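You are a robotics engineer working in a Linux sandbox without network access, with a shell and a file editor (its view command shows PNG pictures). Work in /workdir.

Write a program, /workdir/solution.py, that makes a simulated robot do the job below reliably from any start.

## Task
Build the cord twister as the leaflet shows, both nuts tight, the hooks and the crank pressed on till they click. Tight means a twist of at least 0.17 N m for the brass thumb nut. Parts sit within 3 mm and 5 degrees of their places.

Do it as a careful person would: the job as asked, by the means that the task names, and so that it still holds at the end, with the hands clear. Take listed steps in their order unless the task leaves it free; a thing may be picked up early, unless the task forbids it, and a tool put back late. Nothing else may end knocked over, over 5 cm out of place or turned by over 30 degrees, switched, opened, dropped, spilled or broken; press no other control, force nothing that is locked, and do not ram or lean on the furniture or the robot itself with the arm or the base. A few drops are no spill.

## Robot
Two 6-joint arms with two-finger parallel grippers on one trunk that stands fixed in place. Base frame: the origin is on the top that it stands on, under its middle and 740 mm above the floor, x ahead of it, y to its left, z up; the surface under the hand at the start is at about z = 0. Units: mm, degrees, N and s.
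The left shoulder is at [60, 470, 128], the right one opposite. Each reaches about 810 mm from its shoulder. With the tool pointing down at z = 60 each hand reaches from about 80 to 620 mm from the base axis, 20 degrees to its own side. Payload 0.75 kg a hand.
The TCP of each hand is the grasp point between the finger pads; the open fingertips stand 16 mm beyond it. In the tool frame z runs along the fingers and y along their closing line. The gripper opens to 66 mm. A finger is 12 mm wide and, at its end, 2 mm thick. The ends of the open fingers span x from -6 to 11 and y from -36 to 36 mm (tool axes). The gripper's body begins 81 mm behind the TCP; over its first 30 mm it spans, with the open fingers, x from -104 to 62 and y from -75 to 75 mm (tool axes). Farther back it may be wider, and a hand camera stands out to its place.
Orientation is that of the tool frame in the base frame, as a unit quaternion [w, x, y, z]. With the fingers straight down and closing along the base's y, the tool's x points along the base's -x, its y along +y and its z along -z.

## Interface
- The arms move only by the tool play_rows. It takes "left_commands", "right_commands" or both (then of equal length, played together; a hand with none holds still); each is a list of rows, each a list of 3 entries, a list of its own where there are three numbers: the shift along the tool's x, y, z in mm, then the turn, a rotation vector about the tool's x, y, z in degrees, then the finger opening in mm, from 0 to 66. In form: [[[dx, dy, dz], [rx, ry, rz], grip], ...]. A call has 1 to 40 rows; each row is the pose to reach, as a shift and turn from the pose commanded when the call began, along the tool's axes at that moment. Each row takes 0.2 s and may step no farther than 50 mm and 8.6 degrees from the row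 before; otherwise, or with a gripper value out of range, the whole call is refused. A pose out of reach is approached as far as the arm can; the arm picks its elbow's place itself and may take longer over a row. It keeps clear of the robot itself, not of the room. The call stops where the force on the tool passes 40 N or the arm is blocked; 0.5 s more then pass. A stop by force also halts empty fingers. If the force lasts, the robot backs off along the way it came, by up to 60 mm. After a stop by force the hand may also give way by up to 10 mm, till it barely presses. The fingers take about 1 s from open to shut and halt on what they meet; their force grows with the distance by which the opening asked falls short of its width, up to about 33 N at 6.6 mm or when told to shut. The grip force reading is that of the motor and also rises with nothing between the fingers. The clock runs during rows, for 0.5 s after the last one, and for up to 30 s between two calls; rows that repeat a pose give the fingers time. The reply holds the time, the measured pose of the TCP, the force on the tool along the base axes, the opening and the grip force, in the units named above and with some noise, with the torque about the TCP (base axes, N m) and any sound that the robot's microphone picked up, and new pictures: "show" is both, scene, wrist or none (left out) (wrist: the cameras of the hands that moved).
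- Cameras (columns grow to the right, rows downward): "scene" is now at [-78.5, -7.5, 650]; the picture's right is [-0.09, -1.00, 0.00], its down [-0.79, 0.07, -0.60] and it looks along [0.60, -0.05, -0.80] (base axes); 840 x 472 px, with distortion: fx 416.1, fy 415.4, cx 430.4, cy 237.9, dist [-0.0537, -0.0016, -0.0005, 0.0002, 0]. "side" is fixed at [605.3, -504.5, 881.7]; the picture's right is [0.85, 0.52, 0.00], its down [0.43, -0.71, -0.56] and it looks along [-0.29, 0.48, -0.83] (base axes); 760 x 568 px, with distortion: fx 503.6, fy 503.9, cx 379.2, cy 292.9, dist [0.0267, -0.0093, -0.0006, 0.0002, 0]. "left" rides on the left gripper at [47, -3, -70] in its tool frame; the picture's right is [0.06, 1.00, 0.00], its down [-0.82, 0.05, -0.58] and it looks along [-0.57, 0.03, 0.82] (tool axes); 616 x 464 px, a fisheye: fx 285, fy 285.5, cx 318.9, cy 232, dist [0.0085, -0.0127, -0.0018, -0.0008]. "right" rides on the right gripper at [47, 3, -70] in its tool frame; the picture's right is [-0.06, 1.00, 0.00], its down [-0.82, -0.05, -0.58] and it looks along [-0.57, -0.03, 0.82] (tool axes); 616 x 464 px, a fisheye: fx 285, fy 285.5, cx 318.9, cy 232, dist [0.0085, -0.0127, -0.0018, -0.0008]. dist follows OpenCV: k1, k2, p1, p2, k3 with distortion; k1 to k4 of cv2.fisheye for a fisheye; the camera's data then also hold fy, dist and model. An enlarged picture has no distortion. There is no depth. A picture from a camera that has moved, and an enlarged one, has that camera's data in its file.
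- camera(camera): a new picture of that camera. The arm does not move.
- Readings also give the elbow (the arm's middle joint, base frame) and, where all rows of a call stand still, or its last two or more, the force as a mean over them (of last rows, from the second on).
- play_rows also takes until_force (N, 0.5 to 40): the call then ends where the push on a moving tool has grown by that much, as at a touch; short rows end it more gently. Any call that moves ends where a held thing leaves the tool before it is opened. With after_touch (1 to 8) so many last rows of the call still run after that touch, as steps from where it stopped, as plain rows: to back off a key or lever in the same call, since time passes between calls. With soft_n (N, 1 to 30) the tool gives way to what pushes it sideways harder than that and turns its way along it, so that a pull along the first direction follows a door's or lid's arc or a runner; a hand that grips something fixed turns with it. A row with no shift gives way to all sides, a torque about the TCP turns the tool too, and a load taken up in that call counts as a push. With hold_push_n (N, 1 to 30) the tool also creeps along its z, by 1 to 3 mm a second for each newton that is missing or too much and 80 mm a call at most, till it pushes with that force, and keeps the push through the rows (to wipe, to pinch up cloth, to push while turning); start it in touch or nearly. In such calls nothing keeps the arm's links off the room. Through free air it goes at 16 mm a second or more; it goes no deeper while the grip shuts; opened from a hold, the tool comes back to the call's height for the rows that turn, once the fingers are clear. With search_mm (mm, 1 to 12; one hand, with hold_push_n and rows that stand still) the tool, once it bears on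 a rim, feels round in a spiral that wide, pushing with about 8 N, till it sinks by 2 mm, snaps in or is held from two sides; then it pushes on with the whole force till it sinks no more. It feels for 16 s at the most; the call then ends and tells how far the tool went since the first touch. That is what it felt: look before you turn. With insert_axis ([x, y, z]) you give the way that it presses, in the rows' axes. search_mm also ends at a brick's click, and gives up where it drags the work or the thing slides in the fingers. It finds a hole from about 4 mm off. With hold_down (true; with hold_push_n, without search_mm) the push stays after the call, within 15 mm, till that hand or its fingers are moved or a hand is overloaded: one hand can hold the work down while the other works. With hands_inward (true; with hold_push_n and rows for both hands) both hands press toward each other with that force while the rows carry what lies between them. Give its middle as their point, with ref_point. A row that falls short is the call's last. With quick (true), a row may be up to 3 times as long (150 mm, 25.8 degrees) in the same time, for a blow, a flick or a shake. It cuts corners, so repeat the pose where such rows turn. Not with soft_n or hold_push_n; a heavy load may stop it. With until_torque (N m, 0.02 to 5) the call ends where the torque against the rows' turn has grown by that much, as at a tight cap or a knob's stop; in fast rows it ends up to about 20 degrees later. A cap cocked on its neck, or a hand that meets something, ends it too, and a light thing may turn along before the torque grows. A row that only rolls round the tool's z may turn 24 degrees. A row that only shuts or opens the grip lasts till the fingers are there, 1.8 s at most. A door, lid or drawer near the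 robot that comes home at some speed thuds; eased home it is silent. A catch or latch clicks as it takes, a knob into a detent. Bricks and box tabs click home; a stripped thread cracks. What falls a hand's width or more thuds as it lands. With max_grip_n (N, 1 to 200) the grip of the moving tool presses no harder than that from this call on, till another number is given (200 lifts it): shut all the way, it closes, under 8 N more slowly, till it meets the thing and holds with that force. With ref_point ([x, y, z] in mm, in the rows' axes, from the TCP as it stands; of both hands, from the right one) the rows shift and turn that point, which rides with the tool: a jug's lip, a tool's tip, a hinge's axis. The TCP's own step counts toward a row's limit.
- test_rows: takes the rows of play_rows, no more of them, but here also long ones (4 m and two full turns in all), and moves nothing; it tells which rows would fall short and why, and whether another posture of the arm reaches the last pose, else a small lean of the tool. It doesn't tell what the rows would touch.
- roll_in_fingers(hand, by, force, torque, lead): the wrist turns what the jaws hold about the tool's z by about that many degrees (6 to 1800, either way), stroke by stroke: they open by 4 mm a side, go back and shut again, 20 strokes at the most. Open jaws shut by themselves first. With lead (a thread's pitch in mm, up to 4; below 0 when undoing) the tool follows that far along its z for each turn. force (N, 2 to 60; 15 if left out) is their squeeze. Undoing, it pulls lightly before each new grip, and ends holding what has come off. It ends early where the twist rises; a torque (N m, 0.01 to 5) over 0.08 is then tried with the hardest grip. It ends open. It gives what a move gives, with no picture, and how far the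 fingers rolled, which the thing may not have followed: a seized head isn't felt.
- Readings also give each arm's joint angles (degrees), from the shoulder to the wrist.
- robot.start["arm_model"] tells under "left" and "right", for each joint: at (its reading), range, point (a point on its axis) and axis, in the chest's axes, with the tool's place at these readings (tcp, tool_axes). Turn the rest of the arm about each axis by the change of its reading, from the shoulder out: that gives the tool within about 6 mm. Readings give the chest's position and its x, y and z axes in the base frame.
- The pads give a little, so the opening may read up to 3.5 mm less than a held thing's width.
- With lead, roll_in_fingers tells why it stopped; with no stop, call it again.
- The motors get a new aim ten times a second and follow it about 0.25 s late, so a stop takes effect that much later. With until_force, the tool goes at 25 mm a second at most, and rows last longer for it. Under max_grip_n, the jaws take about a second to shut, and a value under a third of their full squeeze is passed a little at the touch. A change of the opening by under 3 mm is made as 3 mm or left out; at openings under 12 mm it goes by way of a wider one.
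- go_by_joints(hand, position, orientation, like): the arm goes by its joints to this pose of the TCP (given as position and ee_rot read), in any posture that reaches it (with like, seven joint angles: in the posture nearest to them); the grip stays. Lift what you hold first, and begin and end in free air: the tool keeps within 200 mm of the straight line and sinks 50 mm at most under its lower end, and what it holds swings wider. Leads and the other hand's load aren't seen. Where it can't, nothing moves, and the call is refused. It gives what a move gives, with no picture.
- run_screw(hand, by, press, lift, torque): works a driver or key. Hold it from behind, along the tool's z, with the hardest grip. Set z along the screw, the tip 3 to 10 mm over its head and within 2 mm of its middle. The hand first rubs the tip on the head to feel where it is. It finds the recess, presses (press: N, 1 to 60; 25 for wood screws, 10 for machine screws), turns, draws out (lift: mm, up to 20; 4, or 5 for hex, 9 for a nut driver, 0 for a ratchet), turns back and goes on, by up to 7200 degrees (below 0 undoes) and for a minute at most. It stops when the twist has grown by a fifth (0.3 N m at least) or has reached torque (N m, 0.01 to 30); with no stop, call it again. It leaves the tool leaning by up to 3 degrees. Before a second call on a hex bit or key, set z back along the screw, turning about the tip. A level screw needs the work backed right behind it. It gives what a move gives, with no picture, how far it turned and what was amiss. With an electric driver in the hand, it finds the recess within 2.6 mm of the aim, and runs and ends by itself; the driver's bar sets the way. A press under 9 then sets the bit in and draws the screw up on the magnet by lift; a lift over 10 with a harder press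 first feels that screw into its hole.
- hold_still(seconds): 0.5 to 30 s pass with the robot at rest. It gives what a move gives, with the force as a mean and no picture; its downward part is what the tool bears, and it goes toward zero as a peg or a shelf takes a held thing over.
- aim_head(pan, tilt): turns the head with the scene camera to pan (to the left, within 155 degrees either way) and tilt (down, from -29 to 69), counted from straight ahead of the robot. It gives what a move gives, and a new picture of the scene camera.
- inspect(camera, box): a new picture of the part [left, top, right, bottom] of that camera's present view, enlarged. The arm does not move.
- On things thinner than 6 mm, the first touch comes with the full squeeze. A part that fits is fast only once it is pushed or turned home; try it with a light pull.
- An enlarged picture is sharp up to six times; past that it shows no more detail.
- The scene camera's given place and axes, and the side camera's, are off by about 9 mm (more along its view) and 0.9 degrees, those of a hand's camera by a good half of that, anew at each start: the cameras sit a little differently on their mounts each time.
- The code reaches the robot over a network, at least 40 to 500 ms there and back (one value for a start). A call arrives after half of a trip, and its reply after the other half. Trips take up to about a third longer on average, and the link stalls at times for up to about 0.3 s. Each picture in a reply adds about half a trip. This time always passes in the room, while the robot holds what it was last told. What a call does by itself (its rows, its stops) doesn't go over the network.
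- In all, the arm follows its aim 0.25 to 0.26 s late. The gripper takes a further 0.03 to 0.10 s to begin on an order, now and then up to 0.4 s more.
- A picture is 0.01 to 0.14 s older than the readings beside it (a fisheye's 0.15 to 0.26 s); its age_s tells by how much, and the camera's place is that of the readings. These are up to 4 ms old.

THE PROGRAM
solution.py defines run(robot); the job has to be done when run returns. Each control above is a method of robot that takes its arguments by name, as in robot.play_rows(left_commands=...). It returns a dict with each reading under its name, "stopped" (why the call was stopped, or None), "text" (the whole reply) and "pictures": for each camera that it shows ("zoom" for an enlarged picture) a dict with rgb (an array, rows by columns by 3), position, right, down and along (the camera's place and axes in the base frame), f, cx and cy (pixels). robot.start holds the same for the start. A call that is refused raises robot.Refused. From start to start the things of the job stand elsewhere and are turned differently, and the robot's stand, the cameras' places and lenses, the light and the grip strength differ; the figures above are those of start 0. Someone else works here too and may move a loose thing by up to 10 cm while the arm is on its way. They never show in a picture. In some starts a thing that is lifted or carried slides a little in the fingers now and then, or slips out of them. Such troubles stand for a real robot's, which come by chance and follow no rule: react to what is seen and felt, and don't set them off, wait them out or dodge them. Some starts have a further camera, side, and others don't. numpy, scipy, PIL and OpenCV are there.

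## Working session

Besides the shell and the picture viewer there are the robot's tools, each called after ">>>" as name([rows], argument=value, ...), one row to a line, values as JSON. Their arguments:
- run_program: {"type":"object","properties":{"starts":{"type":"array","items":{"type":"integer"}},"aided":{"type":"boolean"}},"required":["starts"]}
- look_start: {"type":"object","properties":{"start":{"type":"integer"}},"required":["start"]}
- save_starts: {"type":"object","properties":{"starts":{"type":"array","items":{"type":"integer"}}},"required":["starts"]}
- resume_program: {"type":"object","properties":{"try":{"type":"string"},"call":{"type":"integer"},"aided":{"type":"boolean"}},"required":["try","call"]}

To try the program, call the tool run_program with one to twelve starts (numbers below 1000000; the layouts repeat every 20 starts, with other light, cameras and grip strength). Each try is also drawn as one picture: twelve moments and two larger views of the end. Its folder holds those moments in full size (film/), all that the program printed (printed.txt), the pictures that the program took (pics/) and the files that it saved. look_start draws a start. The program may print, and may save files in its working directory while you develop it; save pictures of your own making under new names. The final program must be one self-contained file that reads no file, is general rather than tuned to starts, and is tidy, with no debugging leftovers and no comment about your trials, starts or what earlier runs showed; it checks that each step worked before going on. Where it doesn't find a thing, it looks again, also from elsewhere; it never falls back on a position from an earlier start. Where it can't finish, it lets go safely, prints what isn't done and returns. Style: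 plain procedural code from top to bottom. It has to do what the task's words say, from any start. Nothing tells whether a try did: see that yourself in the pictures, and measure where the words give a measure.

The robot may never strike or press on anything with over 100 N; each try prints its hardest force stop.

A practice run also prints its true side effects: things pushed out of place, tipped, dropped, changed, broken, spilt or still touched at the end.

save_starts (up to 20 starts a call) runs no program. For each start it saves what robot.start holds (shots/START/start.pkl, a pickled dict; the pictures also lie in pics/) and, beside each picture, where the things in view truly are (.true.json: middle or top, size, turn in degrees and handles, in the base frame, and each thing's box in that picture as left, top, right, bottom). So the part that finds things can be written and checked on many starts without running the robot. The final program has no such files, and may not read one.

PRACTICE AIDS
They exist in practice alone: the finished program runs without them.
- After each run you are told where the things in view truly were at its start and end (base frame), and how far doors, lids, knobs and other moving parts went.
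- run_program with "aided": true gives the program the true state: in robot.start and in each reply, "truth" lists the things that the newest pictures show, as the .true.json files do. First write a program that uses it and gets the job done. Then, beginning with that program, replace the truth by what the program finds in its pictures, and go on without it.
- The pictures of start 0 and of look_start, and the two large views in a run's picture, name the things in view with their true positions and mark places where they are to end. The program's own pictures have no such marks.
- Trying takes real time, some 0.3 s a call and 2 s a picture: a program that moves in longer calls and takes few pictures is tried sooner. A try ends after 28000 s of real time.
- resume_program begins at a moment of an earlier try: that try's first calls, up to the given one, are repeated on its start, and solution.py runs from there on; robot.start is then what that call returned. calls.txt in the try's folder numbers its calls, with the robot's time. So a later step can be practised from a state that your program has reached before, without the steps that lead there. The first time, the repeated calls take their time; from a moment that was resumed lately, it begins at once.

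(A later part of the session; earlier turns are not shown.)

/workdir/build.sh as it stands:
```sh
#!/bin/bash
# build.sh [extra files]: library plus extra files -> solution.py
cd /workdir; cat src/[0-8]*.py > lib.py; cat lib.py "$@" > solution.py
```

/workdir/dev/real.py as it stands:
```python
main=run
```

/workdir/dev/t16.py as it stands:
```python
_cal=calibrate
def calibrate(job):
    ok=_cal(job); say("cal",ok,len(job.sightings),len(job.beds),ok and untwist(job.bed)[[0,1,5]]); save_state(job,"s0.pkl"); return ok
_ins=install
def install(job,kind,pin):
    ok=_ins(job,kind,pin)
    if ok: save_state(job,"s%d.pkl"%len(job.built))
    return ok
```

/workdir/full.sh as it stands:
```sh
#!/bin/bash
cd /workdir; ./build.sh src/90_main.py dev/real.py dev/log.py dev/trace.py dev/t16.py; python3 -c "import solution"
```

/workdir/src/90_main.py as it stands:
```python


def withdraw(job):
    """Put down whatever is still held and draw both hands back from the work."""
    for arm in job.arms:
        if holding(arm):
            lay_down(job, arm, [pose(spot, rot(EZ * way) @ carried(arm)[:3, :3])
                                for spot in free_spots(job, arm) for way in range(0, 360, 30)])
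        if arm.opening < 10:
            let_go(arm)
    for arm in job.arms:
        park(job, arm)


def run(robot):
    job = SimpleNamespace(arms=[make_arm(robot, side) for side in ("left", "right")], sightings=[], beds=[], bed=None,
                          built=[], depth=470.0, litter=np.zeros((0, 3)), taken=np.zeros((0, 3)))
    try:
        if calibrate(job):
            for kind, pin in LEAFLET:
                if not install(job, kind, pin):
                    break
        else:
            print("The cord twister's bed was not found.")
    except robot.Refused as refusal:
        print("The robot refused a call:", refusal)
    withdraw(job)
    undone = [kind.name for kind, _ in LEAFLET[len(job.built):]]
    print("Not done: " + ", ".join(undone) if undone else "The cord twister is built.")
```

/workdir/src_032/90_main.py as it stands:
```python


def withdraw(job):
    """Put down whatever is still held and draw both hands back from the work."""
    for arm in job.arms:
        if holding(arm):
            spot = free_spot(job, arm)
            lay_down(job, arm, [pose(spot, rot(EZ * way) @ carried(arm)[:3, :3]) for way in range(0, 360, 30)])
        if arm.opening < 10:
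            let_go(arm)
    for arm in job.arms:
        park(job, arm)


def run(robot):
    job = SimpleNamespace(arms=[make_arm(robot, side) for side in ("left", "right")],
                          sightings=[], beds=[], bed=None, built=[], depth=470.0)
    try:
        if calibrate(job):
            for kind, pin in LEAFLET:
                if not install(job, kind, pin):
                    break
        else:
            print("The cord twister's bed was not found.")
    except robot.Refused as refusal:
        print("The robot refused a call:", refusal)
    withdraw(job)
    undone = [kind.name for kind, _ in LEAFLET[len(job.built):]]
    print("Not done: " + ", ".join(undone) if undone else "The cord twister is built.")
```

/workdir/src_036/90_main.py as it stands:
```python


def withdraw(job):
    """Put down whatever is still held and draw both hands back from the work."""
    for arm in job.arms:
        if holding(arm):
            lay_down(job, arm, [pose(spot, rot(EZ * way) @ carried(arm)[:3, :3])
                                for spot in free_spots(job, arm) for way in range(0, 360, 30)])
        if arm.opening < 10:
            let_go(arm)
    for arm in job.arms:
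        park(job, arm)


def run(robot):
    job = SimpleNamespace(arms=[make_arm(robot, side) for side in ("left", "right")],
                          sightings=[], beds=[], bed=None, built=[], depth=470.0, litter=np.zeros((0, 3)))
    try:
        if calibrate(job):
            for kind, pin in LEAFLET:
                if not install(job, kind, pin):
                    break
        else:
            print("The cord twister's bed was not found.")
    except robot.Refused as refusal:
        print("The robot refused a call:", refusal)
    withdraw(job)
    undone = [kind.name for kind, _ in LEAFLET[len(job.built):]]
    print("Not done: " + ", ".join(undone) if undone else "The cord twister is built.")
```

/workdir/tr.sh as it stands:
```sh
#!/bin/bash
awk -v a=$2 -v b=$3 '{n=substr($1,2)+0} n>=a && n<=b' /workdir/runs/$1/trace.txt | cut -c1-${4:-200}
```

>>> run_program(starts=[70,71,72,73,74,75,76,77,78,79], aided=true)

```text
start 70: the program ran to its end; ended at 2086 s after 1060 calls; force stops 0; side effects: none; picture: runs/038_start70/film.png
truly, at the start (base frame, mm): cord twister bed middle [280.0, -13.0, 26.0], turned -36.0 degrees; plain white gear middle [392.0, 403.0, 10.0], turned -167.0 degrees; plain white gear middle [342.0, 227.0, 12.0], turned -179.0 degrees; orange hook gear middle [409.0, 330.0, 23.0], turned 25.0 degrees; orange hook gear middle [287.0, 220.0, 23.0], turned 27.0 degrees; orange hook gear middle [418.0, 213.0, 23.0], turned 12.0 degrees; large black gear middle [267.0, 339.0, 23.0], turned 87.0 degrees; cover plate middle [315.0, -385.0, 17.0], turned 0.0 degrees; brass thumb nut middle [431.0, -182.0, 7.0], turned -156.0 degrees; brass thumb nut middle [263.0, -241.0, 13.0], turned -155.0 degrees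; red hook middle [270.0, -280.0, 14.0], turned 139.0 degrees; red hook middle [443.0, -251.0, 14.0], turned 37.0 degrees; red hook middle [375.0, -244.0, 14.0], turned 78.0 degrees; black crank middle [231.0, -297.0, 14.0], turned 157.0 degrees; leaflet middle [570.0, -20.0, 133.0], turned -90.0 degrees; parts board middle [315.0, 275.0, 7.0], turned -90.0 degrees
truly, at the end (base frame, mm): cord twister bed middle [281.0, -11.0, 26.0], turned -39.0 degrees; plain white gear middle [293.0, -21.0, 24.0], turned 36.0 degrees; plain white gear middle [246.0, 17.0, 24.0], turned -174.0 degrees; orange hook gear middle [250.0, 47.0, 35.0], turned -6.0 degrees; orange hook gear middle [270.0, -2.0, 35.0], turned 50.0 degrees; orange hook gear middle [218.0, 6.0, 35.0], turned -69.0 degrees; large black gear middle [323.0, -44.0, 35.0], turned 64.0 degrees; cover plate middle [284.0, -15.0, 34.0], turned -39.0 degrees; brass thumb nut middle [370.0, -82.0, 44.0], turned 117.0 degrees; brass thumb nut middle [198.0, 55.0, 44.0], turned -139.0 degrees; red hook middle [218.0, 6.0, 60.0], turned 107.0 degrees; red hook middle [270.0, -2.0, 60.0], turned -115.0 degrees; red hook middle [250.0, 47.0, 60.0], turned -102.0 degrees; black crank middle [333.0, -54.0, 60.0], turned -44.0 degrees; yellow t-shirt middle [312.0, 591.0, 32.0], its own corners (two of the hem, then the upper outer ends) [[391.0, 595.0, 1.0], [319.0, 587.0, 1.0], [262.0, 689.0, 1.0], [367.0, 514.0, 1.0]], the middle of its top edge [228.0, 614.0, 5.0], 20% lying open; parts board middle [317.0, -314.0, 10.0], turned -91.0 degrees
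The cord twister is built.

start 71: the program ran to its end; ended at 2142 s after 1049 calls; force stops 1, the hardest at 40 N; side effects: none; picture: runs/038_start71/film.png
truly, at the start (base frame, mm): cord twister bed middle [319.0, 57.0, 26.0], turned 174.0 degrees; plain white gear middle [387.0, 244.0, 10.0], turned 52.0 degrees; plain white gear middle [325.0, 243.0, 10.0], turned -3.0 degrees; orange hook gear middle [342.0, 431.0, 23.0], turned -138.0 degrees; orange hook gear middle [305.0, 339.0, 23.0], turned -36.0 degrees; orange hook gear middle [444.0, 332.0, 23.0], turned 91.0 degrees; large black gear middle [480.0, 511.0, 21.0], turned 178.0 degrees; cover plate middle [365.0, -285.0, 17.0], turned 0.0 degrees; brass thumb nut middle [393.0, -98.0, 13.0], turned 14.0 degrees; brass thumb nut middle [356.0, -207.0, 13.0], turned 59.0 degrees; red hook middle [354.0, -166.0, 14.0], turned -125.0 degrees; red hook middle [344.0, -85.0, 8.0], turned -28.0 degrees; red hook middle [339.0, -133.0, 14.0], turned -56.0 degrees; black crank middle [199.0, -139.0, 8.0], turned 10.0 degrees; parts board middle [365.0, -215.0, 10.0], turned -90.0 degrees; parts board middle [365.0, 375.0, 7.0], turned -90.0 degrees
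truly, at the end (base frame, mm): cord twister bed middle [319.0, 60.0, 26.0], turned 173.0 degrees; plain white gear middle [303.0, 61.0, 24.0], turned 104.0 degrees; plain white gear middle [363.0, 54.0, 24.0], turned -81.0 degrees; orange hook gear middle [382.0, 79.0, 35.0], turned 113.0 degrees; orange hook gear middle [333.0, 58.0, 35.0], turned -37.0 degrees; orange hook gear middle [376.0, 27.0, 35.0], turned -7.0 degrees; large black gear middle [266.0, 66.0, 35.0], turned 27.0 degrees; cover plate middle [315.0, 61.0, 34.0], turned 173.0 degrees; brass thumb nut middle [205.0, 72.0, 44.0], turned 46.0 degrees; brass thumb nut middle [424.0, 48.0, 44.0], turned 18.0 degrees; red hook middle [382.0, 79.0, 60.0], turned 161.0 degrees; red hook middle [333.0, 58.0, 60.0], turned 71.0 degrees; red hook middle [376.0, 27.0, 60.0], turned -174.0 degrees; black crank middle [257.0, 54.0, 60.0], turned -126.0 degrees; parts board middle [365.0, 375.0, 7.0], turned -90.0 degrees; yellow t-shirt middle [362.0, 691.0, 32.0], its own corners (two of the hem, then the upper outer ends) [[441.0, 695.0, 1.0], [369.0, 687.0, 1.0], [313.0, 789.0, 1.0], [417.0, 614.0, 1.0]], the middle of its top edge [278.0, 714.0, 5.0], 20% lying open
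The cord twister is built.

start 72: the program ran to its end; ended at 1996 s after 1010 calls; force stops 0; side effects: none; picture: runs/038_start72/film.png
truly, at the start (base frame, mm): cord twister bed middle [360.0, 76.0, 26.0], turned 22.0 degrees; plain white gear middle [438.0, 214.0, 12.0], turned -8.0 degrees; plain white gear middle [470.0, 397.0, 12.0], turned 171.0 degrees; orange hook gear middle [369.0, 439.0, 23.0], turned 81.0 degrees; orange hook gear middle [313.0, 219.0, 23.0], turned -156.0 degrees; orange hook gear middle [312.0, 327.0, 23.0], turned 130.0 degrees; large black gear middle [380.0, 362.0, 23.0], turned -79.0 degrees; cover plate middle [349.0, -350.0, 17.0], turned -6.0 degrees; brass thumb nut middle [490.0, -135.0, 7.0], turned -93.0 degrees; brass thumb nut middle [331.0, -226.0, 13.0], turned -81.0 degrees; red hook middle [435.0, -262.0, 14.0], turned -82.0 degrees; red hook middle [387.0, -173.0, 14.0], turned -178.0 degrees; red hook middle [334.0, -183.0, 14.0], turned 27.0 degrees; black crank middle [252.0, -144.0, 12.0], turned 139.0 degrees; parts board middle [365.0, 325.0, 7.0], turned -90.0 degrees; leaflet middle [624.0, 66.0, 133.0], turned -89.0 degrees
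truly, at the end (base frame, mm): cord twister bed middle [357.0, 81.0, 26.0], turned 21.0 degrees; plain white gear middle [372.0, 87.0, 24.0], turned -23.0 degrees; plain white gear middle [315.0, 65.0, 24.0], turned 96.0 degrees; orange hook gear middle [291.0, 84.0, 35.0], turned 21.0 degrees; orange hook gear middle [311.0, 35.0, 35.0], turned 142.0 degrees; orange hook gear middle [343.0, 76.0, 35.0], turned 171.0 degrees; large black gear middle [407.0, 101.0, 35.0], turned -98.0 degrees; cover plate middle [361.0, 84.0, 34.0], turned 21.0 degrees; brass thumb nut middle [463.0, 123.0, 44.0], turned -135.0 degrees; brass thumb nut middle [258.0, 42.0, 44.0], turned -107.0 degrees; red hook middle [343.0, 76.0, 60.0], turned -176.0 degrees; red hook middle [291.0, 84.0, 60.0], turned -157.0 degrees; red hook middle [310.0, 35.0, 60.0], turned -150.0 degrees; black crank middle [420.0, 96.0, 60.0], turned -22.0 degrees; parts board middle [364.0, 325.0, 7.0], turned -90.0 degrees; yellow t-shirt middle [362.0, 641.0, 32.0], its own corners (two of the hem, then the upper outer ends) [[441.0, 645.0, 1.0], [369.0, 637.0, 1.0], [313.0, 739.0, 1.0], [417.0, 564.0, 1.0]], the middle of its top edge [278.0, 664.0, 5.0], 20% lying open
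The cord twister is built.

start 73: the program ran to its end; ended at 2256 s after 1071 calls; force stops 0; side effects: none; picture: runs/038_start73/film.png
truly, at the start (base frame, mm): cord twister bed middle [319.0, 39.0, 26.0], turned 76.0 degrees; plain white gear middle [438.0, 268.0, 12.0], turned -19.0 degrees; plain white gear middle [304.0, 230.0, 12.0], turned -66.0 degrees; orange hook gear middle [389.0, 362.0, 23.0], turned -13.0 degrees; orange hook gear middle [436.0, 433.0, 23.0], turned -134.0 degrees; orange hook gear middle [371.0, 458.0, 20.0], turned 170.0 degrees; large black gear middle [330.0, 391.0, 23.0], turned -94.0 degrees; cover plate middle [346.0, -348.0, 17.0], turned -3.0 degrees; brass thumb nut middle [478.0, -235.0, 13.0], turned 179.0 degrees; brass thumb nut middle [359.0, -235.0, 13.0], turned 99.0 degrees; red hook middle [403.0, -255.0, 14.0], turned 52.0 degrees; red hook middle [367.0, -190.0, 14.0], turned -131.0 degrees; red hook middle [453.0, -295.0, 14.0], turned -90.0 degrees; black crank middle [215.0, -242.0, 16.0], turned 30.0 degrees; parts board middle [350.0, -278.0, 10.0], turned -93.0 degrees; parts board middle [365.0, 325.0, 7.0], turned -90.0 degrees
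truly, at the end (base frame, mm): cord twister bed middle [312.0, 41.0, 26.0], turned 77.0 degrees; plain white gear middle [315.0, 56.0, 24.0], turned 115.0 degrees; plain white gear middle [301.0, -3.0, 24.0], turned -14.0 degrees; orange hook gear middle [324.0, -24.0, 35.0], turned -59.0 degrees; orange hook gear middle [309.0, 27.0, 35.0], turned 117.0 degrees; orange hook gear middle [273.0, -12.0, 35.0], turned 125.0 degrees; large black gear middle [325.0, 93.0, 35.0], turned -122.0 degrees; cover plate middle [313.0, 45.0, 34.0], turned 76.0 degrees; brass thumb nut middle [339.0, 152.0, 44.0], turned 140.0 degrees; brass thumb nut middle [288.0, -62.0, 44.0], turned 129.0 degrees; red hook middle [324.0, -24.0, 60.0], turned -123.0 degrees; red hook middle [309.0, 27.0, 60.0], turned 53.0 degrees; red hook middle [273.0, -12.0, 60.0], turned -125.0 degrees; black crank middle [311.0, 89.0, 60.0], turned -163.0 degrees; parts board middle [365.0, 325.0, 7.0], turned -90.0 degrees; yellow t-shirt middle [362.0, 641.0, 32.0], its own corners (two of the hem, then the upper outer ends) [[441.0, 646.0, 1.0], [369.0, 637.0, 1.0], [312.0, 739.0, 1.0], [417.0, 564.0, 1.0]], the middle of its top edge [278.0, 664.0, 5.0], 20% lying open
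The cord twister is built.

start 74: the program ran to its end; ended at 2019 s after 1048 calls; force stops 0; side effects: none; picture: runs/038_start74/film.png
truly, at the start (base frame, mm): cord twister bed middle [278.0, 53.0, 26.0], turned -4.0 degrees; plain white gear middle [265.0, 235.0, 12.0], turned -69.0 degrees; plain white gear middle [374.0, 213.0, 12.0], turned -124.0 degrees; orange hook gear middle [342.0, 352.0, 23.0], turned 140.0 degrees; orange hook gear middle [421.0, 382.0, 23.0], turned 136.0 degrees; orange hook gear middle [299.0, 145.0, 21.0], turned 176.0 degrees; large black gear middle [257.0, 320.0, 23.0], turned 86.0 degrees; cover plate middle [315.0, -385.0, 17.0], turned 0.0 degrees; brass thumb nut middle [378.0, -185.0, 9.0], turned -113.0 degrees; brass thumb nut middle [372.0, -284.0, 13.0], turned -84.0 degrees; red hook middle [315.0, -318.0, 14.0], turned 109.0 degrees; red hook middle [434.0, -190.0, 8.0], turned 34.0 degrees; red hook middle [292.0, -218.0, 14.0], turned 50.0 degrees; black crank middle [241.0, -307.0, 14.0], turned -106.0 degrees; leaflet middle [576.0, -12.0, 133.0], turned -90.0 degrees; parts board middle [315.0, 275.0, 7.0], turned -90.0 degrees
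truly, at the end (base frame, mm): cord twister bed middle [277.0, 63.0, 26.0], turned -3.0 degrees; plain white gear middle [232.0, 66.0, 24.0], turned -139.0 degrees; plain white gear middle [292.0, 62.0, 24.0], turned -138.0 degrees; orange hook gear middle [262.0, 64.0, 35.0], turned 176.0 degrees; orange hook gear middle [215.0, 41.0, 35.0], turned 30.0 degrees; orange hook gear middle [218.0, 93.0, 35.0], turned -155.0 degrees; large black gear middle [331.0, 60.0, 35.0], turned 78.0 degrees; cover plate middle [282.0, 64.0, 34.0], turned -3.0 degrees; brass thumb nut middle [391.0, 57.0, 44.0], turned -144.0 degrees; brass thumb nut middle [171.0, 69.0, 44.0], turned -101.0 degrees; red hook middle [218.0, 93.0, 60.0], turned 154.0 degrees; red hook middle [262.0, 64.0, 60.0], turned -145.0 degrees; red hook middle [215.0, 41.0, 60.0], turned 59.0 degrees; black crank middle [325.0, 74.0, 60.0], turned 113.0 degrees; yellow t-shirt middle [312.0, 591.0, 32.0], its own corners (two of the hem, then the upper outer ends) [[391.0, 595.0, 1.0], [319.0, 587.0, 1.0], [262.0, 689.0, 1.0], [367.0, 514.0, 1.0]], the middle of its top edge [228.0, 614.0, 5.0], 20% lying open; parts board middle [315.0, -315.0, 10.0], turned -90.0 degrees
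The cord twister is built.

start 75: the program ran to its end; ended at 2008 s after 1067 calls; force stops 0; side effects: none; picture: runs/038_start75/film.png
truly, at the start (base frame, mm): cord twister bed middle [348.0, 8.0, 26.0], turned 154.0 degrees; plain white gear middle [454.0, 266.0, 12.0], turned -107.0 degrees; plain white gear middle [343.0, 198.0, 12.0], turned 95.0 degrees; orange hook gear middle [456.0, 448.0, 21.0], turned 171.0 degrees; orange hook gear middle [426.0, 185.0, 21.0], turned 84.0 degrees; orange hook gear middle [428.0, 364.0, 23.0], turned -70.0 degrees; large black gear middle [332.0, 411.0, 23.0], turned 67.0 degrees; cover plate middle [322.0, -342.0, 17.0], turned -13.0 degrees; brass thumb nut middle [518.0, -286.0, 7.0], turned -140.0 degrees; brass thumb nut middle [317.0, -218.0, 13.0], turned -93.0 degrees; red hook middle [323.0, -260.0, 14.0], turned 82.0 degrees; red hook middle [318.0, -145.0, 8.0], turned -21.0 degrees; red hook middle [395.0, -174.0, 14.0], turned 44.0 degrees; black crank middle [262.0, -219.0, 14.0], turned 110.0 degrees; parts board middle [355.0, 313.0, 7.0], turned -88.0 degrees; parts board middle [338.0, -273.0, 10.0], turned -103.0 degrees
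truly, at the end (base frame, mm): cord twister bed middle [346.0, 7.0, 26.0], turned 150.0 degrees; plain white gear middle [386.0, -16.0, 24.0], turned -75.0 degrees; plain white gear middle [333.0, 15.0, 24.0], turned 45.0 degrees; orange hook gear middle [412.0, 0.0, 35.0], turned 89.0 degrees; orange hook gear middle [385.0, -45.0, 35.0], turned 120.0 degrees; orange hook gear middle [359.0, 0.0, 35.0], turned -89.0 degrees; large black gear middle [300.0, 34.0, 35.0], turned 10.0 degrees; cover plate middle [342.0, 10.0, 34.0], turned 150.0 degrees; brass thumb nut middle [438.0, -46.0, 44.0], turned -173.0 degrees; brass thumb nut middle [248.0, 64.0, 44.0], turned -132.0 degrees; red hook middle [385.0, -46.0, 60.0], turned -161.0 degrees; red hook middle [359.0, 0.0, 60.0], turned 73.0 degrees; red hook middle [411.0, 0.0, 60.0], turned -171.0 degrees; black crank middle [293.0, 21.0, 60.0], turned -119.0 degrees; parts board middle [355.0, 313.0, 7.0], turned -88.0 degrees; yellow t-shirt middle [362.0, 641.0, 32.0], its own corners (two of the hem, then the upper outer ends) [[441.0, 645.0, 1.0], [369.0, 637.0, 1.0], [313.0, 739.0, 1.0], [417.0, 564.0, 1.0]], the middle of its top edge [278.0, 664.0, 5.0], 20% lying open
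The cord twister is built.

start 76: the program ran to its end; ended at 1993 s after 1066 calls; force stops 0; side effects: none; picture: runs/038_start76/film.png
truly, at the start (base frame, mm): cord twister bed middle [309.0, 32.0, 26.0], turned -1.0 degrees; plain white gear middle [359.0, 351.0, 12.0], turned -169.0 degrees; plain white gear middle [408.0, 502.0, 10.0], turned -83.0 degrees; orange hook gear middle [250.0, 353.0, 23.0], turned -23.0 degrees; orange hook gear middle [377.0, 271.0, 23.0], turned -163.0 degrees; orange hook gear middle [435.0, 242.0, 20.0], turned -179.0 degrees; large black gear middle [309.0, 244.0, 21.0], turned 38.0 degrees; cover plate middle [282.0, -298.0, 17.0], turned -1.0 degrees; brass thumb nut middle [275.0, -181.0, 13.0], turned -161.0 degrees; brass thumb nut middle [363.0, -212.0, 13.0], turned -27.0 degrees; red hook middle [484.0, -171.0, 8.0], turned -79.0 degrees; red hook middle [388.0, -123.0, 14.0], turned -116.0 degrees; red hook middle [401.0, -198.0, 14.0], turned 101.0 degrees; black crank middle [165.0, -108.0, 16.0], turned -147.0 degrees; leaflet middle [570.0, 80.0, 133.0], turned -90.0 degrees; parts board middle [283.0, -228.0, 10.0], turned -91.0 degrees
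truly, at the end (base frame, mm): cord twister bed middle [309.0, 34.0, 26.0], turned -2.0 degrees; plain white gear middle [264.0, 35.0, 24.0], turned 133.0 degrees; plain white gear middle [325.0, 33.0, 24.0], turned 134.0 degrees; orange hook gear middle [294.0, 35.0, 35.0], turned -3.0 degrees; orange hook gear middle [248.0, 10.0, 35.0], turned 117.0 degrees; orange hook gear middle [250.0, 62.0, 35.0], turned -151.0 degrees; large black gear middle [363.0, 32.0, 35.0], turned 77.0 degrees; cover plate middle [314.0, 35.0, 34.0], turned -2.0 degrees; brass thumb nut middle [423.0, 30.0, 44.0], turned 158.0 degrees; brass thumb nut middle [203.0, 37.0, 44.0], turned 5.0 degrees; red hook middle [294.0, 35.0, 60.0], turned -139.0 degrees; red hook middle [248.0, 10.0, 60.0], turned -147.0 degrees; red hook middle [249.0, 62.0, 60.0], turned 126.0 degrees; black crank middle [352.0, 22.0, 60.0], turned -136.0 degrees; parts board middle [315.0, 375.0, 7.0], turned -90.0 degrees; parts board middle [283.0, -229.0, 10.0], turned -91.0 degrees
The cord twister is built.

start 77: the program ran to its end; ended at 2168 s after 1139 calls; force stops 0; side effects: none; picture: runs/038_start77/film.png
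truly, at the start (base frame, mm): cord twister bed middle [278.0, -39.0, 26.0], turned 17.0 degrees; plain white gear middle [414.0, 146.0, 10.0], turned -156.0 degrees; plain white gear middle [310.0, 147.0, 10.0], turned 5.0 degrees; orange hook gear middle [349.0, 330.0, 23.0], turned 132.0 degrees; orange hook gear middle [400.0, 200.0, 23.0], turned -90.0 degrees; orange hook gear middle [267.0, 297.0, 23.0], turned 11.0 degrees; large black gear middle [277.0, 389.0, 23.0], turned 52.0 degrees; cover plate middle [312.0, -422.0, 17.0], turned -2.0 degrees; brass thumb nut middle [299.0, -310.0, 13.0], turned -83.0 degrees; brass thumb nut middle [377.0, -316.0, 13.0], turned -91.0 degrees; red hook middle [461.0, -276.0, 11.0], turned -125.0 degrees; red hook middle [261.0, -342.0, 14.0], turned -9.0 degrees; red hook middle [299.0, -354.0, 14.0], turned -114.0 degrees; black crank middle [159.0, -289.0, 13.0], turned 43.0 degrees; parts board middle [315.0, 275.0, 7.0], turned -90.0 degrees; leaflet middle [570.0, -20.0, 133.0], turned -90.0 degrees
truly, at the end (base frame, mm): cord twister bed middle [284.0, -38.0, 26.0], turned 11.0 degrees; plain white gear middle [299.0, -35.0, 24.0], turned -34.0 degrees; plain white gear middle [239.0, -46.0, 24.0], turned -36.0 degrees; orange hook gear middle [230.0, -75.0, 35.0], turned 75.0 degrees; orange hook gear middle [220.0, -23.0, 35.0], turned -108.0 degrees; orange hook gear middle [269.0, -40.0, 35.0], turned 41.0 degrees; large black gear middle [336.0, -28.0, 35.0], turned 10.0 degrees; cover plate middle [288.0, -37.0, 34.0], turned 11.0 degrees; brass thumb nut middle [395.0, -16.0, 44.0], turned -130.0 degrees; brass thumb nut middle [179.0, -58.0, 44.0], turned -118.0 degrees; red hook middle [269.0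, -40.0, 60.0], turned -93.0 degrees; red hook middle [220.0, -23.0, 60.0], turned 43.0 degrees; red hook middle [229.0, -75.0, 60.0], turned -104.0 degrees; black crank middle [330.0, -40.0, 60.0], turned -115.0 degrees; yellow t-shirt middle [312.0, 591.0, 32.0], its own corners (two of the hem, then the upper outer ends) [[391.0, 595.0, 1.0], [319.0, 587.0, 1.0], [263.0, 689.0, 1.0], [367.0, 514.0, 1.0]], the middle of its top edge [228.0, 614.0, 5.0], 20% lying open; parts board middle [313.0, -352.0, 10.0], turned -92.0 degrees
The cord twister is built.

start 78: the program ran to its end; ended at 2139 s after 1112 calls; force stops 0; side effects: none; picture: runs/038_start78/film.png
truly, at the start (base frame, mm): cord twister bed middle [262.0, 29.0, 26.0], turned 11.0 degrees; plain white gear middle [332.0, 192.0, 12.0], turned -23.0 degrees; plain white gear middle [381.0, 343.0, 12.0], turned -82.0 degrees; orange hook gear middle [401.0, 415.0, 22.0], turned 66.0 degrees; orange hook gear middle [272.0, 162.0, 23.0], turned -116.0 degrees; orange hook gear middle [267.0, 238.0, 23.0], turned 74.0 degrees; large black gear middle [305.0, 358.0, 23.0], turned -87.0 degrees; cover plate middle [314.0, -398.0, 17.0], turned -1.0 degrees; brass thumb nut middle [267.0, -182.0, 7.0], turned 176.0 degrees; brass thumb nut middle [255.0, -264.0, 13.0], turned 52.0 degrees; red hook middle [337.0, -303.0, 14.0], turned 56.0 degrees; red hook middle [313.0, -226.0, 14.0], turned -39.0 degrees; red hook middle [465.0, -355.0, 8.0], turned 176.0 degrees; black crank middle [181.0, -250.0, 16.0], turned 178.0 degrees; parts board middle [309.0, 283.0, 7.0], turned -87.0 degrees; leaflet middle [570.0, -20.0, 133.0], turned -90.0 degrees
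truly, at the end (base frame, mm): cord twister bed middle [260.0, 35.0, 26.0], turned 12.0 degrees; plain white gear middle [216.0, 26.0, 24.0], turned -5.0 degrees; plain white gear middle [275.0, 39.0, 24.0], turned -33.0 degrees; orange hook gear middle [206.0, -3.0, 35.0], turned 42.0 degrees; orange hook gear middle [195.0, 49.0, 35.0], turned -103.0 degrees; orange hook gear middle [245.0, 32.0, 35.0], turned 102.0 degrees; large black gear middle [312.0, 46.0, 35.0], turned -128.0 degrees; cover plate middle [262.0, 37.0, 34.0], turned 12.0 degrees; brass thumb nut middle [156.0, 13.0, 44.0], turned 149.0 degrees; brass thumb nut middle [371.0, 59.0, 44.0], turned 5.0 degrees; red hook middle [195.0, 49.0, 60.0], turned 60.0 degrees; red hook middle [206.0, -3.0, 60.0], turned -110.0 degrees; red hook middle [245.0, 32.0, 60.0], turned -50.0 degrees; black crank middle [319.0, 34.0, 60.0], turned -60.0 degrees; yellow t-shirt middle [312.0, 591.0, 32.0], its own corners (two of the hem, then the upper outer ends) [[391.0, 595.0, 1.0], [319.0, 587.0, 1.0], [263.0, 689.0, 1.0], [367.0, 514.0, 1.0]], the middle of its top edge [228.0, 614.0, 5.0], 20% lying open; parts board middle [313.0, -331.0, 10.0], turned -90.0 degrees
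The cord twister is built.

start 79: the program ran to its end; ended at 2475 s after 1082 calls; force stops 0; side effects: none; picture: runs/038_start79/film.png
truly, at the start (base frame, mm): cord twister bed middle [317.0, 0.0, 26.0], turned 165.0 degrees; plain white gear middle [300.0, 405.0, 12.0], turned -58.0 degrees; plain white gear middle [317.0, 296.0, 12.0], turned 130.0 degrees; orange hook gear middle [467.0, 458.0, 23.0], turned -143.0 degrees; orange hook gear middle [471.0, 332.0, 23.0], turned -141.0 degrees; orange hook gear middle [381.0, 210.0, 20.0], turned -67.0 degrees; large black gear middle [377.0, 459.0, 23.0], turned 170.0 degrees; cover plate middle [367.0, -341.0, 17.0], turned 1.0 degrees; brass thumb nut middle [429.0, -133.0, 7.0], turned -36.0 degrees; brass thumb nut middle [515.0, -247.0, 9.0], turned 77.0 degrees; red hook middle [355.0, -262.0, 14.0], turned -62.0 degrees; red hook middle [476.0, -96.0, 8.0], turned 85.0 degrees; red hook middle [365.0, -139.0, 10.0], turned 177.0 degrees; black crank middle [260.0, -216.0, 14.0], turned 29.0 degrees; parts board middle [360.0, 346.0, 7.0], turned -93.0 degrees; parts board middle [366.0, -271.0, 10.0], turned -89.0 degrees
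truly, at the end (base frame, mm): cord twister bed middle [314.0, -4.0, 26.0], turned 161.0 degrees; plain white gear middle [299.0, 1.0, 24.0], turned -124.0 degrees; plain white gear middle [356.0, -18.0, 24.0], turned 85.0 degrees; orange hook gear middle [328.0, -8.0, 35.0], turned -169.0 degrees; orange hook gear middle [362.0, -48.0, 35.0], turned 162.0 degrees; orange hook gear middle [379.0, 2.0, 35.0], turned -110.0 degrees; large black gear middle [263.0, 14.0, 35.0], turned 101.0 degrees; cover plate middle [309.0, -2.0, 34.0], turned 161.0 degrees; brass thumb nut middle [206.0, 34.0, 44.0], turned -62.0 degrees; brass thumb nut middle [414.0, -38.0, 44.0], turned 30.0 degrees; red hook middle [379.0, 2.0, 60.0], turned -161.0 degrees; red hook middle [328.0, -8.0, 60.0], turned 88.0 degrees; red hook middle [362.0, -48.0, 60.0], turned 56.0 degrees; black crank middle [259.0, 1.0, 60.0], turned -109.0 degrees; parts board middle [360.0, 346.0, 7.0], turned -93.0 degrees; yellow t-shirt middle [362.0, 641.0, 32.0], its own corners (two of the hem, then the upper outer ends) [[441.0, 646.0, 1.0], [369.0, 637.0, 1.0], [312.0, 739.0, 1.0], [417.0, 564.0, 1.0]], the middle of its top edge [278.0, 664.0, 5.0], 20% lying open
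The cord twister is built.
```

```bash
cd /workdir; cp -r src src_038; cat > ev.sh <<'EOF'
#!/bin/bash
for f in runs/$1_*/trace.txt; do echo == $f; grep -E "MOVED (parts|leaf)|pick False|put_on False|held thing left|passed its limit|==== False|cut short|seek_bed|find .* None|wrench False|thud|crack|search" $f | cut -c1-170; done
EOF
chmod +x ev.sh; ./ev.sh 038
```

```text
== runs/038_start70/trace.txt
[535 1084]   !! MOVED parts board [4. 3. 0.]
[687 1523]   !! MOVED parts board [-2. -3. -2.]
[689 1525]  pick False w32.8
== runs/038_start71/trace.txt
[927 1933]      >> play_rows heard: snap / stopped in row 8 (left hand): the force on the tool passed its limit at 40 N (the readings are from after the stop); the comman
[958 1980]  pick False w30.2
== runs/038_start72/trace.txt
== runs/038_start73/trace.txt
[458 808]  pick False w30.0
== runs/038_start74/trace.txt
[367 562]  pick False w38.4
[695 1402]  seek_bed True
== runs/038_start75/trace.txt
[835 1617]  pick False w29.9
[939 1770]    !! MOVED parts board [-1. -2.  2.]
[942 1776]     !! MOVED parts board [-1. -3.  0.]
[973 1847]  put_on False
[995 1882]  pick False w29.8
== runs/038_start76/trace.txt
== runs/038_start77/trace.txt
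== runs/038_start78/trace.txt
[596 1191]   !! MOVED parts board [ 2. -3.  0.]
[598 1193]  pick False w40.4
[943 1947]  pick False w30.4
[1062 2178]    !! MOVED parts board [-3.  0.  0.]
== runs/038_start79/trace.txt
[1053 2313]   !! MOVED parts board [-3. -1.  0.]
```

View /workdir/runs/038_start77/film.png

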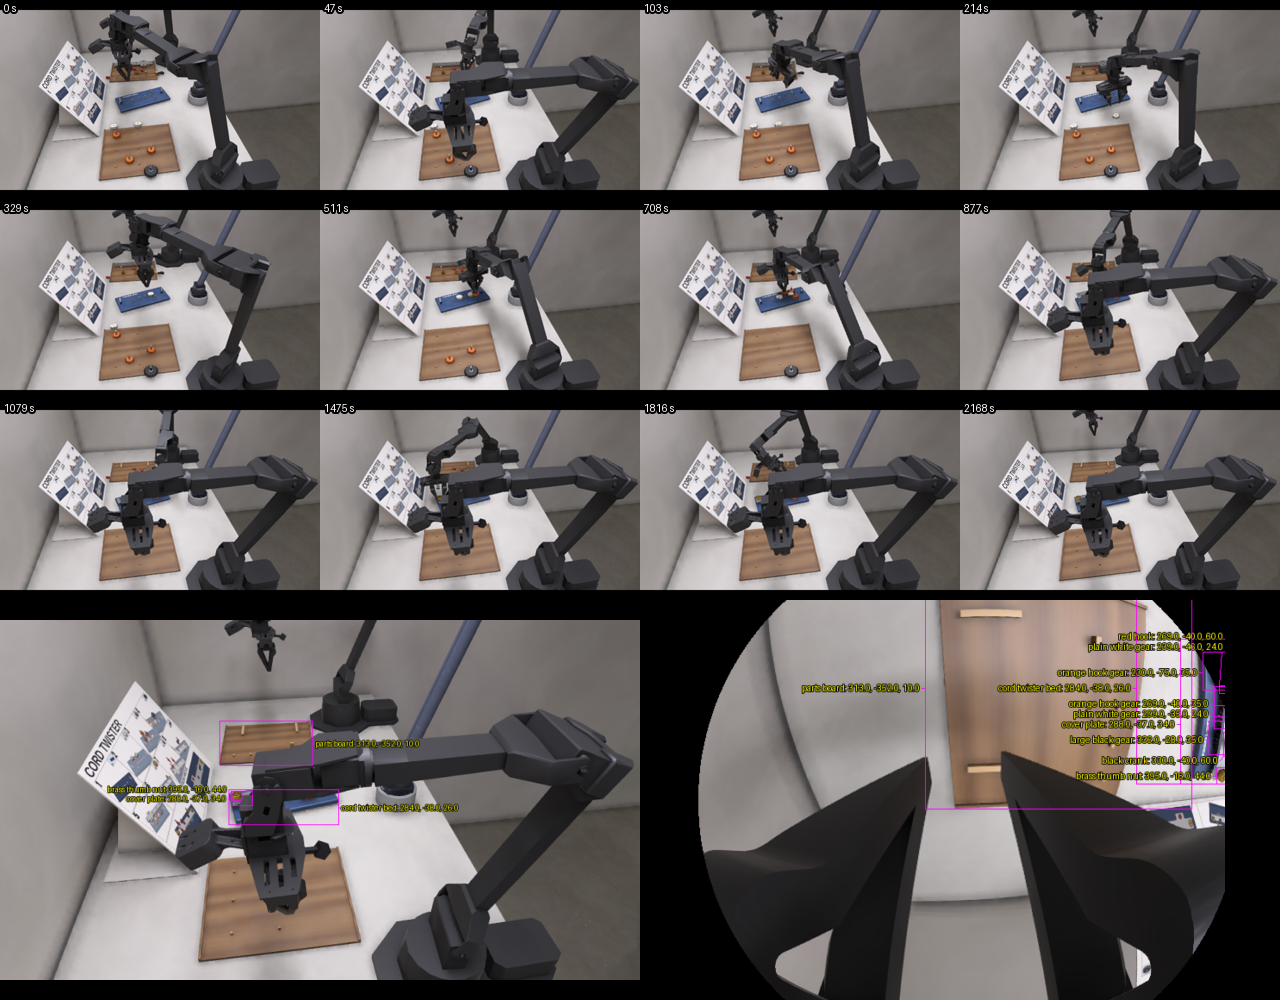

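```bash
cd /workdir && ./tr.sh 038_start70 520 545 170 | grep -v lag; ./tr.sh 038_start70 670 715 170| grep -v lag; echo; ./tr.sh 038_start74 670 720 170| grep -v lag; echo; ./tr.sh 038_start75 915 1030 170| grep -v lag; echo; ./tr.sh 038_start78 580 625 170| grep -v lag
```

```text
[524 1065]   fit_part thumb nut s0.97 n254 [ 433.6 -184.2   -1.1] t0 h25 | err [ 2.7 -2.2 -1.1] true t0 y-156.0
[524 1065]  find thumb nut [ 433.6 -184.2   -1.1] t0 h25
[524 1065]  plan_way 7.3 right yaw-50 pitch-0 q[ 36.  30.  87.   4.  64. -92.]
[534 1082]    lower False off 3.8
[534 1082]   reach_round s0.87 n290 moved [ 0.  -0.2  0.3] grip-in-hand [ 0.9  3.1 -1.2] F[3.  1.8 5.9]
[535 1084]   !! MOVED parts board [4. 3. 0.]
[536 1085]  pick True w22.3
[540 1096]   load s0.78 n161 [-0.   0.4 -1.7] turn [-0.4 -0.4 -1.5] [377.  -81.1  84.3] t1 h-50 | err [ 3.  -3.2  0.3] true t1 y129.0
[540 1096]   bed s0.94 n181 [-0.4 -2.3  0.2  0.   0.1  0. ]
[672 1497]   fit_part hook s0.88 n123 [ 362.1 -240.7   13.6] t91 h-11 | err [ 2.1 -2.5 -0.8] true t92 y78.0
[672 1497]  find hook [ 362.  -240.7   13.7] t90 h-11
[675 1502]   free_spots [[204, -138], [302, -366]]
[675 1504]  plan_way 24.8 right yaw169 pitch-0 q[ 34.  17. 108.   4.  56.  47.] RELAY to [ 199.7 -149.2   11. ] t90 h69
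[686 1516]   reach_round s0.76 n125 moved [ 0.3  0.2 -0.5] grip-in-hand [ 0.3 -1.  -1.9] F[ 1.   0.8 -2.2]
[687 1523]   !! MOVED parts board [-2. -3. -2.]
[689 1525]  pick False w32.8
[696 1535]   fit_part hook s0.89 n127 [ 361.4 -243.6   13.8] t91 h-9 | err [ 2.5 -2.6 -0.6] true t92 y81.0
[696 1535]  find hook [ 361.3 -243.7   13.7] t90 h-9
[699 1540]   free_spots [[204, -140], [302, -368]]
[699 1542]  plan_way HOLD38 29.9 right yaw261 pitch-20 q[ 40.  27.  95.  -9.  75. -34.] RELAY to [ 196.5 -149.4   11. ] t90 h51
[709 1555]   reach_round s0.84 n138 moved [-0.2  0.2 -0.4] grip-in-hand [ 0.1  0.5 -4.3] F[4.6 4.1 0.7]
[711 1558]  pick True w38.5
[714 1566]  lower True off -4.3
[715 1569]  press 4 [ 196.8 -155.4   10.7] t93 h51 F[-1.7  0.8  6.7] 

[672 1372]  wrench True [0.15, 0.31] w 22.5 ([390.0, 57.0, 44.0], -144.0, 0)
[678 1379]  centre_on True s0.87 n283 nut z37.8 in-hand [0.6 0.2 3.8] z45.5
[683 1389]  wrench True [0.26, 0.28] w 22.5 ([390.0, 57.0, 44.0], -144.0, 0)
[689 1396]  bed s0.21 n29 [-1.6  0.  -0.1 -0.1  0.   2.5]
[695 1402]  seek_bed True
[699 1408]  fit_part thumb nut s0.79 n204 [390.8  56.9  38.9] t1 h-24 | err [ 0.7 -0.1  1.9] true t0 y-144.0
[699 1408] tighten ==== True ([390.0, 57.0, 44.0], -144.0, 0)
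[699 1408] STATE s9.pkl at call 699
[708 1420]   fit_part hook s0.81 n114 [ 296.2 -326.4   14.1] t89 h19 | err [-0.6 -2.   0.4] true t90 y109.0
[708 1420]  find hook [ 296.3 -326.4   14.1] t90 h19
[711 1426]   free_spots [[210, -90], [308, -72], [278, -124], [206, -150], [282, -390], [370, -242]]
[711 1428]  plan_way 24.5 right yaw199 pitch-20 q[ 27.  14. 116.   7.  69.   7.] RELAY to [ 207.8 -101.8   11. ] t90 h79

[916 1732]  press 10 [363.2   0.9  63.5] F[ 4.8  7.5 12.6] 
[917 1737]      >> play_rows heard: snap
[917 1737]  press 16 [363.    1.4  62.6] F[ 2.8  2.9 18.6] 
[924 1747]  fit_part hook s0.89 n138 [362.2  -1.6  41.2] t0 h-18 | err [ 3.3 -1.7  0.5] true t0 y73.0
[924 1747] press_home ==== True
[924 1747] STATE s12.pkl at call 924
[932 1759]   fit_part crank s0.71 n93 [ 251.5 -237.8   13.6] t87 h21 | err [ 3.3  0.3 -0.3] true t89 y110.0
[932 1759]  find crank [ 251.5 -237.8   14. ] t90 h21
[932 1759]  plan_way 18.4 right yaw21 pitch45 q[  43.   37.   87.   16.   99. -162.]
[939 1770]    !! MOVED parts board [-1. -2.  2.]
[942 1776]     !! MOVED parts board [-1. -3.  0.]
[944 1777]   reach_round s0.80 n82 moved [ 0.1 -1.5  0.7] grip-in-hand [-0.1  0.4 -2.4] F[ 1.2  1.6 -1.9]
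[946 1779]  pick True w12.9
[951 1789]   load s0.66 n23 [-2.   0.3 -4.1] turn [-0.3  4.1  0.8] [305.9  31.   88.3] t4 h-121 | err [ 4.9 -2.6  6.3] true t4 y-119.0
[951 1789]   bed s0.99 n150 [ 0.3 -1.2  0.5 -0.1 -0.   0.1]
[957 1799]   load s0.72 n23 [-1.9  0.4 -4. ] turn [-0.   0.4  0.6] [304.2  33.2  60.1] t0 h-121 | err [ 5. -2.  7.] true t7 y-119.0
[960 1805]   lower False off 8.7
[961 1809]   press 5 [304.4  34.4  58.4] t1 h-120 F[7.4 5.6 8.5] 
[962 1828]       >> play_rows the right tool went since the first touch: [-13.1, 10.8, -5.5]
[962 1828]   press 5 [290.6  45.4  52.9] t1 h-120 F[-12.2 -13.    6. ] 
[967 1835]   load s0.75 n18 [-7.4  0.5 -9. ] turn [-0.2 -3.1  0.2] [321.7  28.9  80.2] t4 h-106 | err [ 6.5 -2.3  4.1] true t41 y-100.0
[973 1847]   load s0.88 n30 [-3.4  0.6 -2.9] turn [  4.2 -26.3  -5.9] [308.   34.2  65.6] t26 h-99 | err [ 3.  -0.1  3.9] true t38 y-100.0
[973 1847]   bed s0.98 n86 [ 0.1 -0.2  0.4 -0.1 -0.1  0. ]
[973 1847]  put_on False
[978 1858]  lower True off 0.7
[979 1860]  press 4 [ 246.5 -241.9   21.3] t93 h21 F[1.4 2.6 9.1] 
[986 1869]  fit_part crank s0.76 n109 [ 241.5 -243.5   13.4] t88 h20 | err [ 3.4 -0.5 -0.5] true t89 y110.0
[989 1874]   free_spots [[204, -78], [294, -324], [264, -92], [324, -260], [408, -220]]
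[989 1876]  plan_way HOLD19 28.8 right yaw-70 pitch-0 q[ 51.   3. 129.   1.  48. -59.] RELAY to [ 184.4 -117.2   11.4] t90 h20
[995 1882]   reach_round s0.32 n42 moved None grip-in-hand None F[0.1 1.1 3.8]
[995 1882]  pick False w29.8
[1003 1894]   fit_part crank s0.67 n95 [ 246.8 -213.7   14. ] t88 h21 | err [ 3.6 -0.5  0. ] true t89 y110.0
[1003 1894]  find crank [ 246.8 -213.6   14.1] t90 h21
[1003 1895]  plan_way 17.3 right yaw21 pitch45 q[  45.   39.   83.   18.  100. -159.]
[1016 1910]    lower False off 2.7
[1016 1910]   reach_round s0.80 n94 moved [-0.3 -0.9  0.7] grip-in-hand [ 1.7  0.1 -0.4] F[ 2.4  0.8 -2.2]
[1018 1912]  pick True w13.1
[1023 1921]   load s1.00 n46 [ 1.7  0.2 -0.4] turn [-1.  -0.2 -0.5] [307.2  33.9  90.4] t2 h-120 | err [ 3.7 -0.7  0.9] true t2 y-120.0
[1028 1929]   load s1.00 n45 [ 1.7  0.2 -0.4] turn [-0.3  0.1  0.1] [304.7  33.4  62.5] t1 h-120 | err [ 3.5 -1.1  0.1] true t1 y-120.0

[585 1162]   fit_part thumb nut s0.87 n264 [ 260.9 -258.6    8.5] t1 h38 | err [5.9 5.5 2.5] true t0 y52.0
[585 1162]  find thumb nut [ 260.9 -258.6    8.5] t1 h38
[585 1164]  plan_way 10.9 right yaw222 pitch-20 q[ 45.  15. 115.  -1.  72.   4.]
[595 1184]   reach_round s0.93 n254 moved [ 0.2 -0.1  0.8] grip-in-hand [ 0.6 -2.1 -6.3] F[1.2 2.5 2.9]
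[596 1191]   !! MOVED parts board [ 2. -3.  0.]
[598 1193]  pick False w40.4
[619 1227]   fit_part thumb nut s0.84 n248 [ 261.  -259.7    8.6] t1 h13 | err [6.  5.4 2.6] true t0 y57.0
[619 1227]  find thumb nut [ 261.  -259.7    8.6] t1 h13
[619 1228]  plan_way 11.0 right yaw-72 pitch10 q[ 40.  -0. 134.  11.  45. -76.]
```

```bash
cd /workdir && ./build.sh src/90_main.py && python3 -c "import solution" && cp solution.py final_039.py && grep -nE "open\(|pickle|truth|print" solution.py; tail -32 solution.py
```

```text
1687:            print("The cord twister's bed was not found.")
1689:        print("The robot refused a call:", refusal)
1692:    print("Not done: " + ", ".join(undone) if undone else "The cord twister is built.")
LEAFLET = [(kind, pin) for kind, pins in ((WHITE_GEAR, WHITE_PINS), (ORANGE_GEAR, HOOK_PINS), (BLACK_GEAR, [CRANK_PIN]),
                                          (PLATE, [(0, 0)]), (NUT, POSTS), (HOOK, HOOK_PINS), (CRANK, [CRANK_PIN]))
           for pin in pins]


def withdraw(job):
    """Put down whatever is still held and draw both hands back from the work."""
    for arm in job.arms:
        if holding(arm):
            lay_down(job, arm, [pose(spot, rot(EZ * way) @ carried(arm)[:3, :3])
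                                for spot in free_spots(job, arm) for way in range(0, 360, 30)])
        if arm.opening < 10:
            let_go(arm)
    for arm in job.arms:
        park(job, arm)


def run(robot):
    job = SimpleNamespace(arms=[make_arm(robot, side) for side in ("left", "right")], sightings=[], beds=[], bed=None,
                          built=[], depth=470.0, litter=np.zeros((0, 3)), taken=np.zeros((0, 3)))
    try:
        if calibrate(job):
            for kind, pin in LEAFLET:
                if not install(job, kind, pin):
                    break
        else:
            print("The cord twister's bed was not found.")
    except robot.Refused as refusal:
        print("The robot refused a call:", refusal)
    withdraw(job)
    undone = [kind.name for kind, _ in LEAFLET[len(job.built):]]
    print("Not done: " + ", ".join(undone) if undone else "The cord twister is built.")
```

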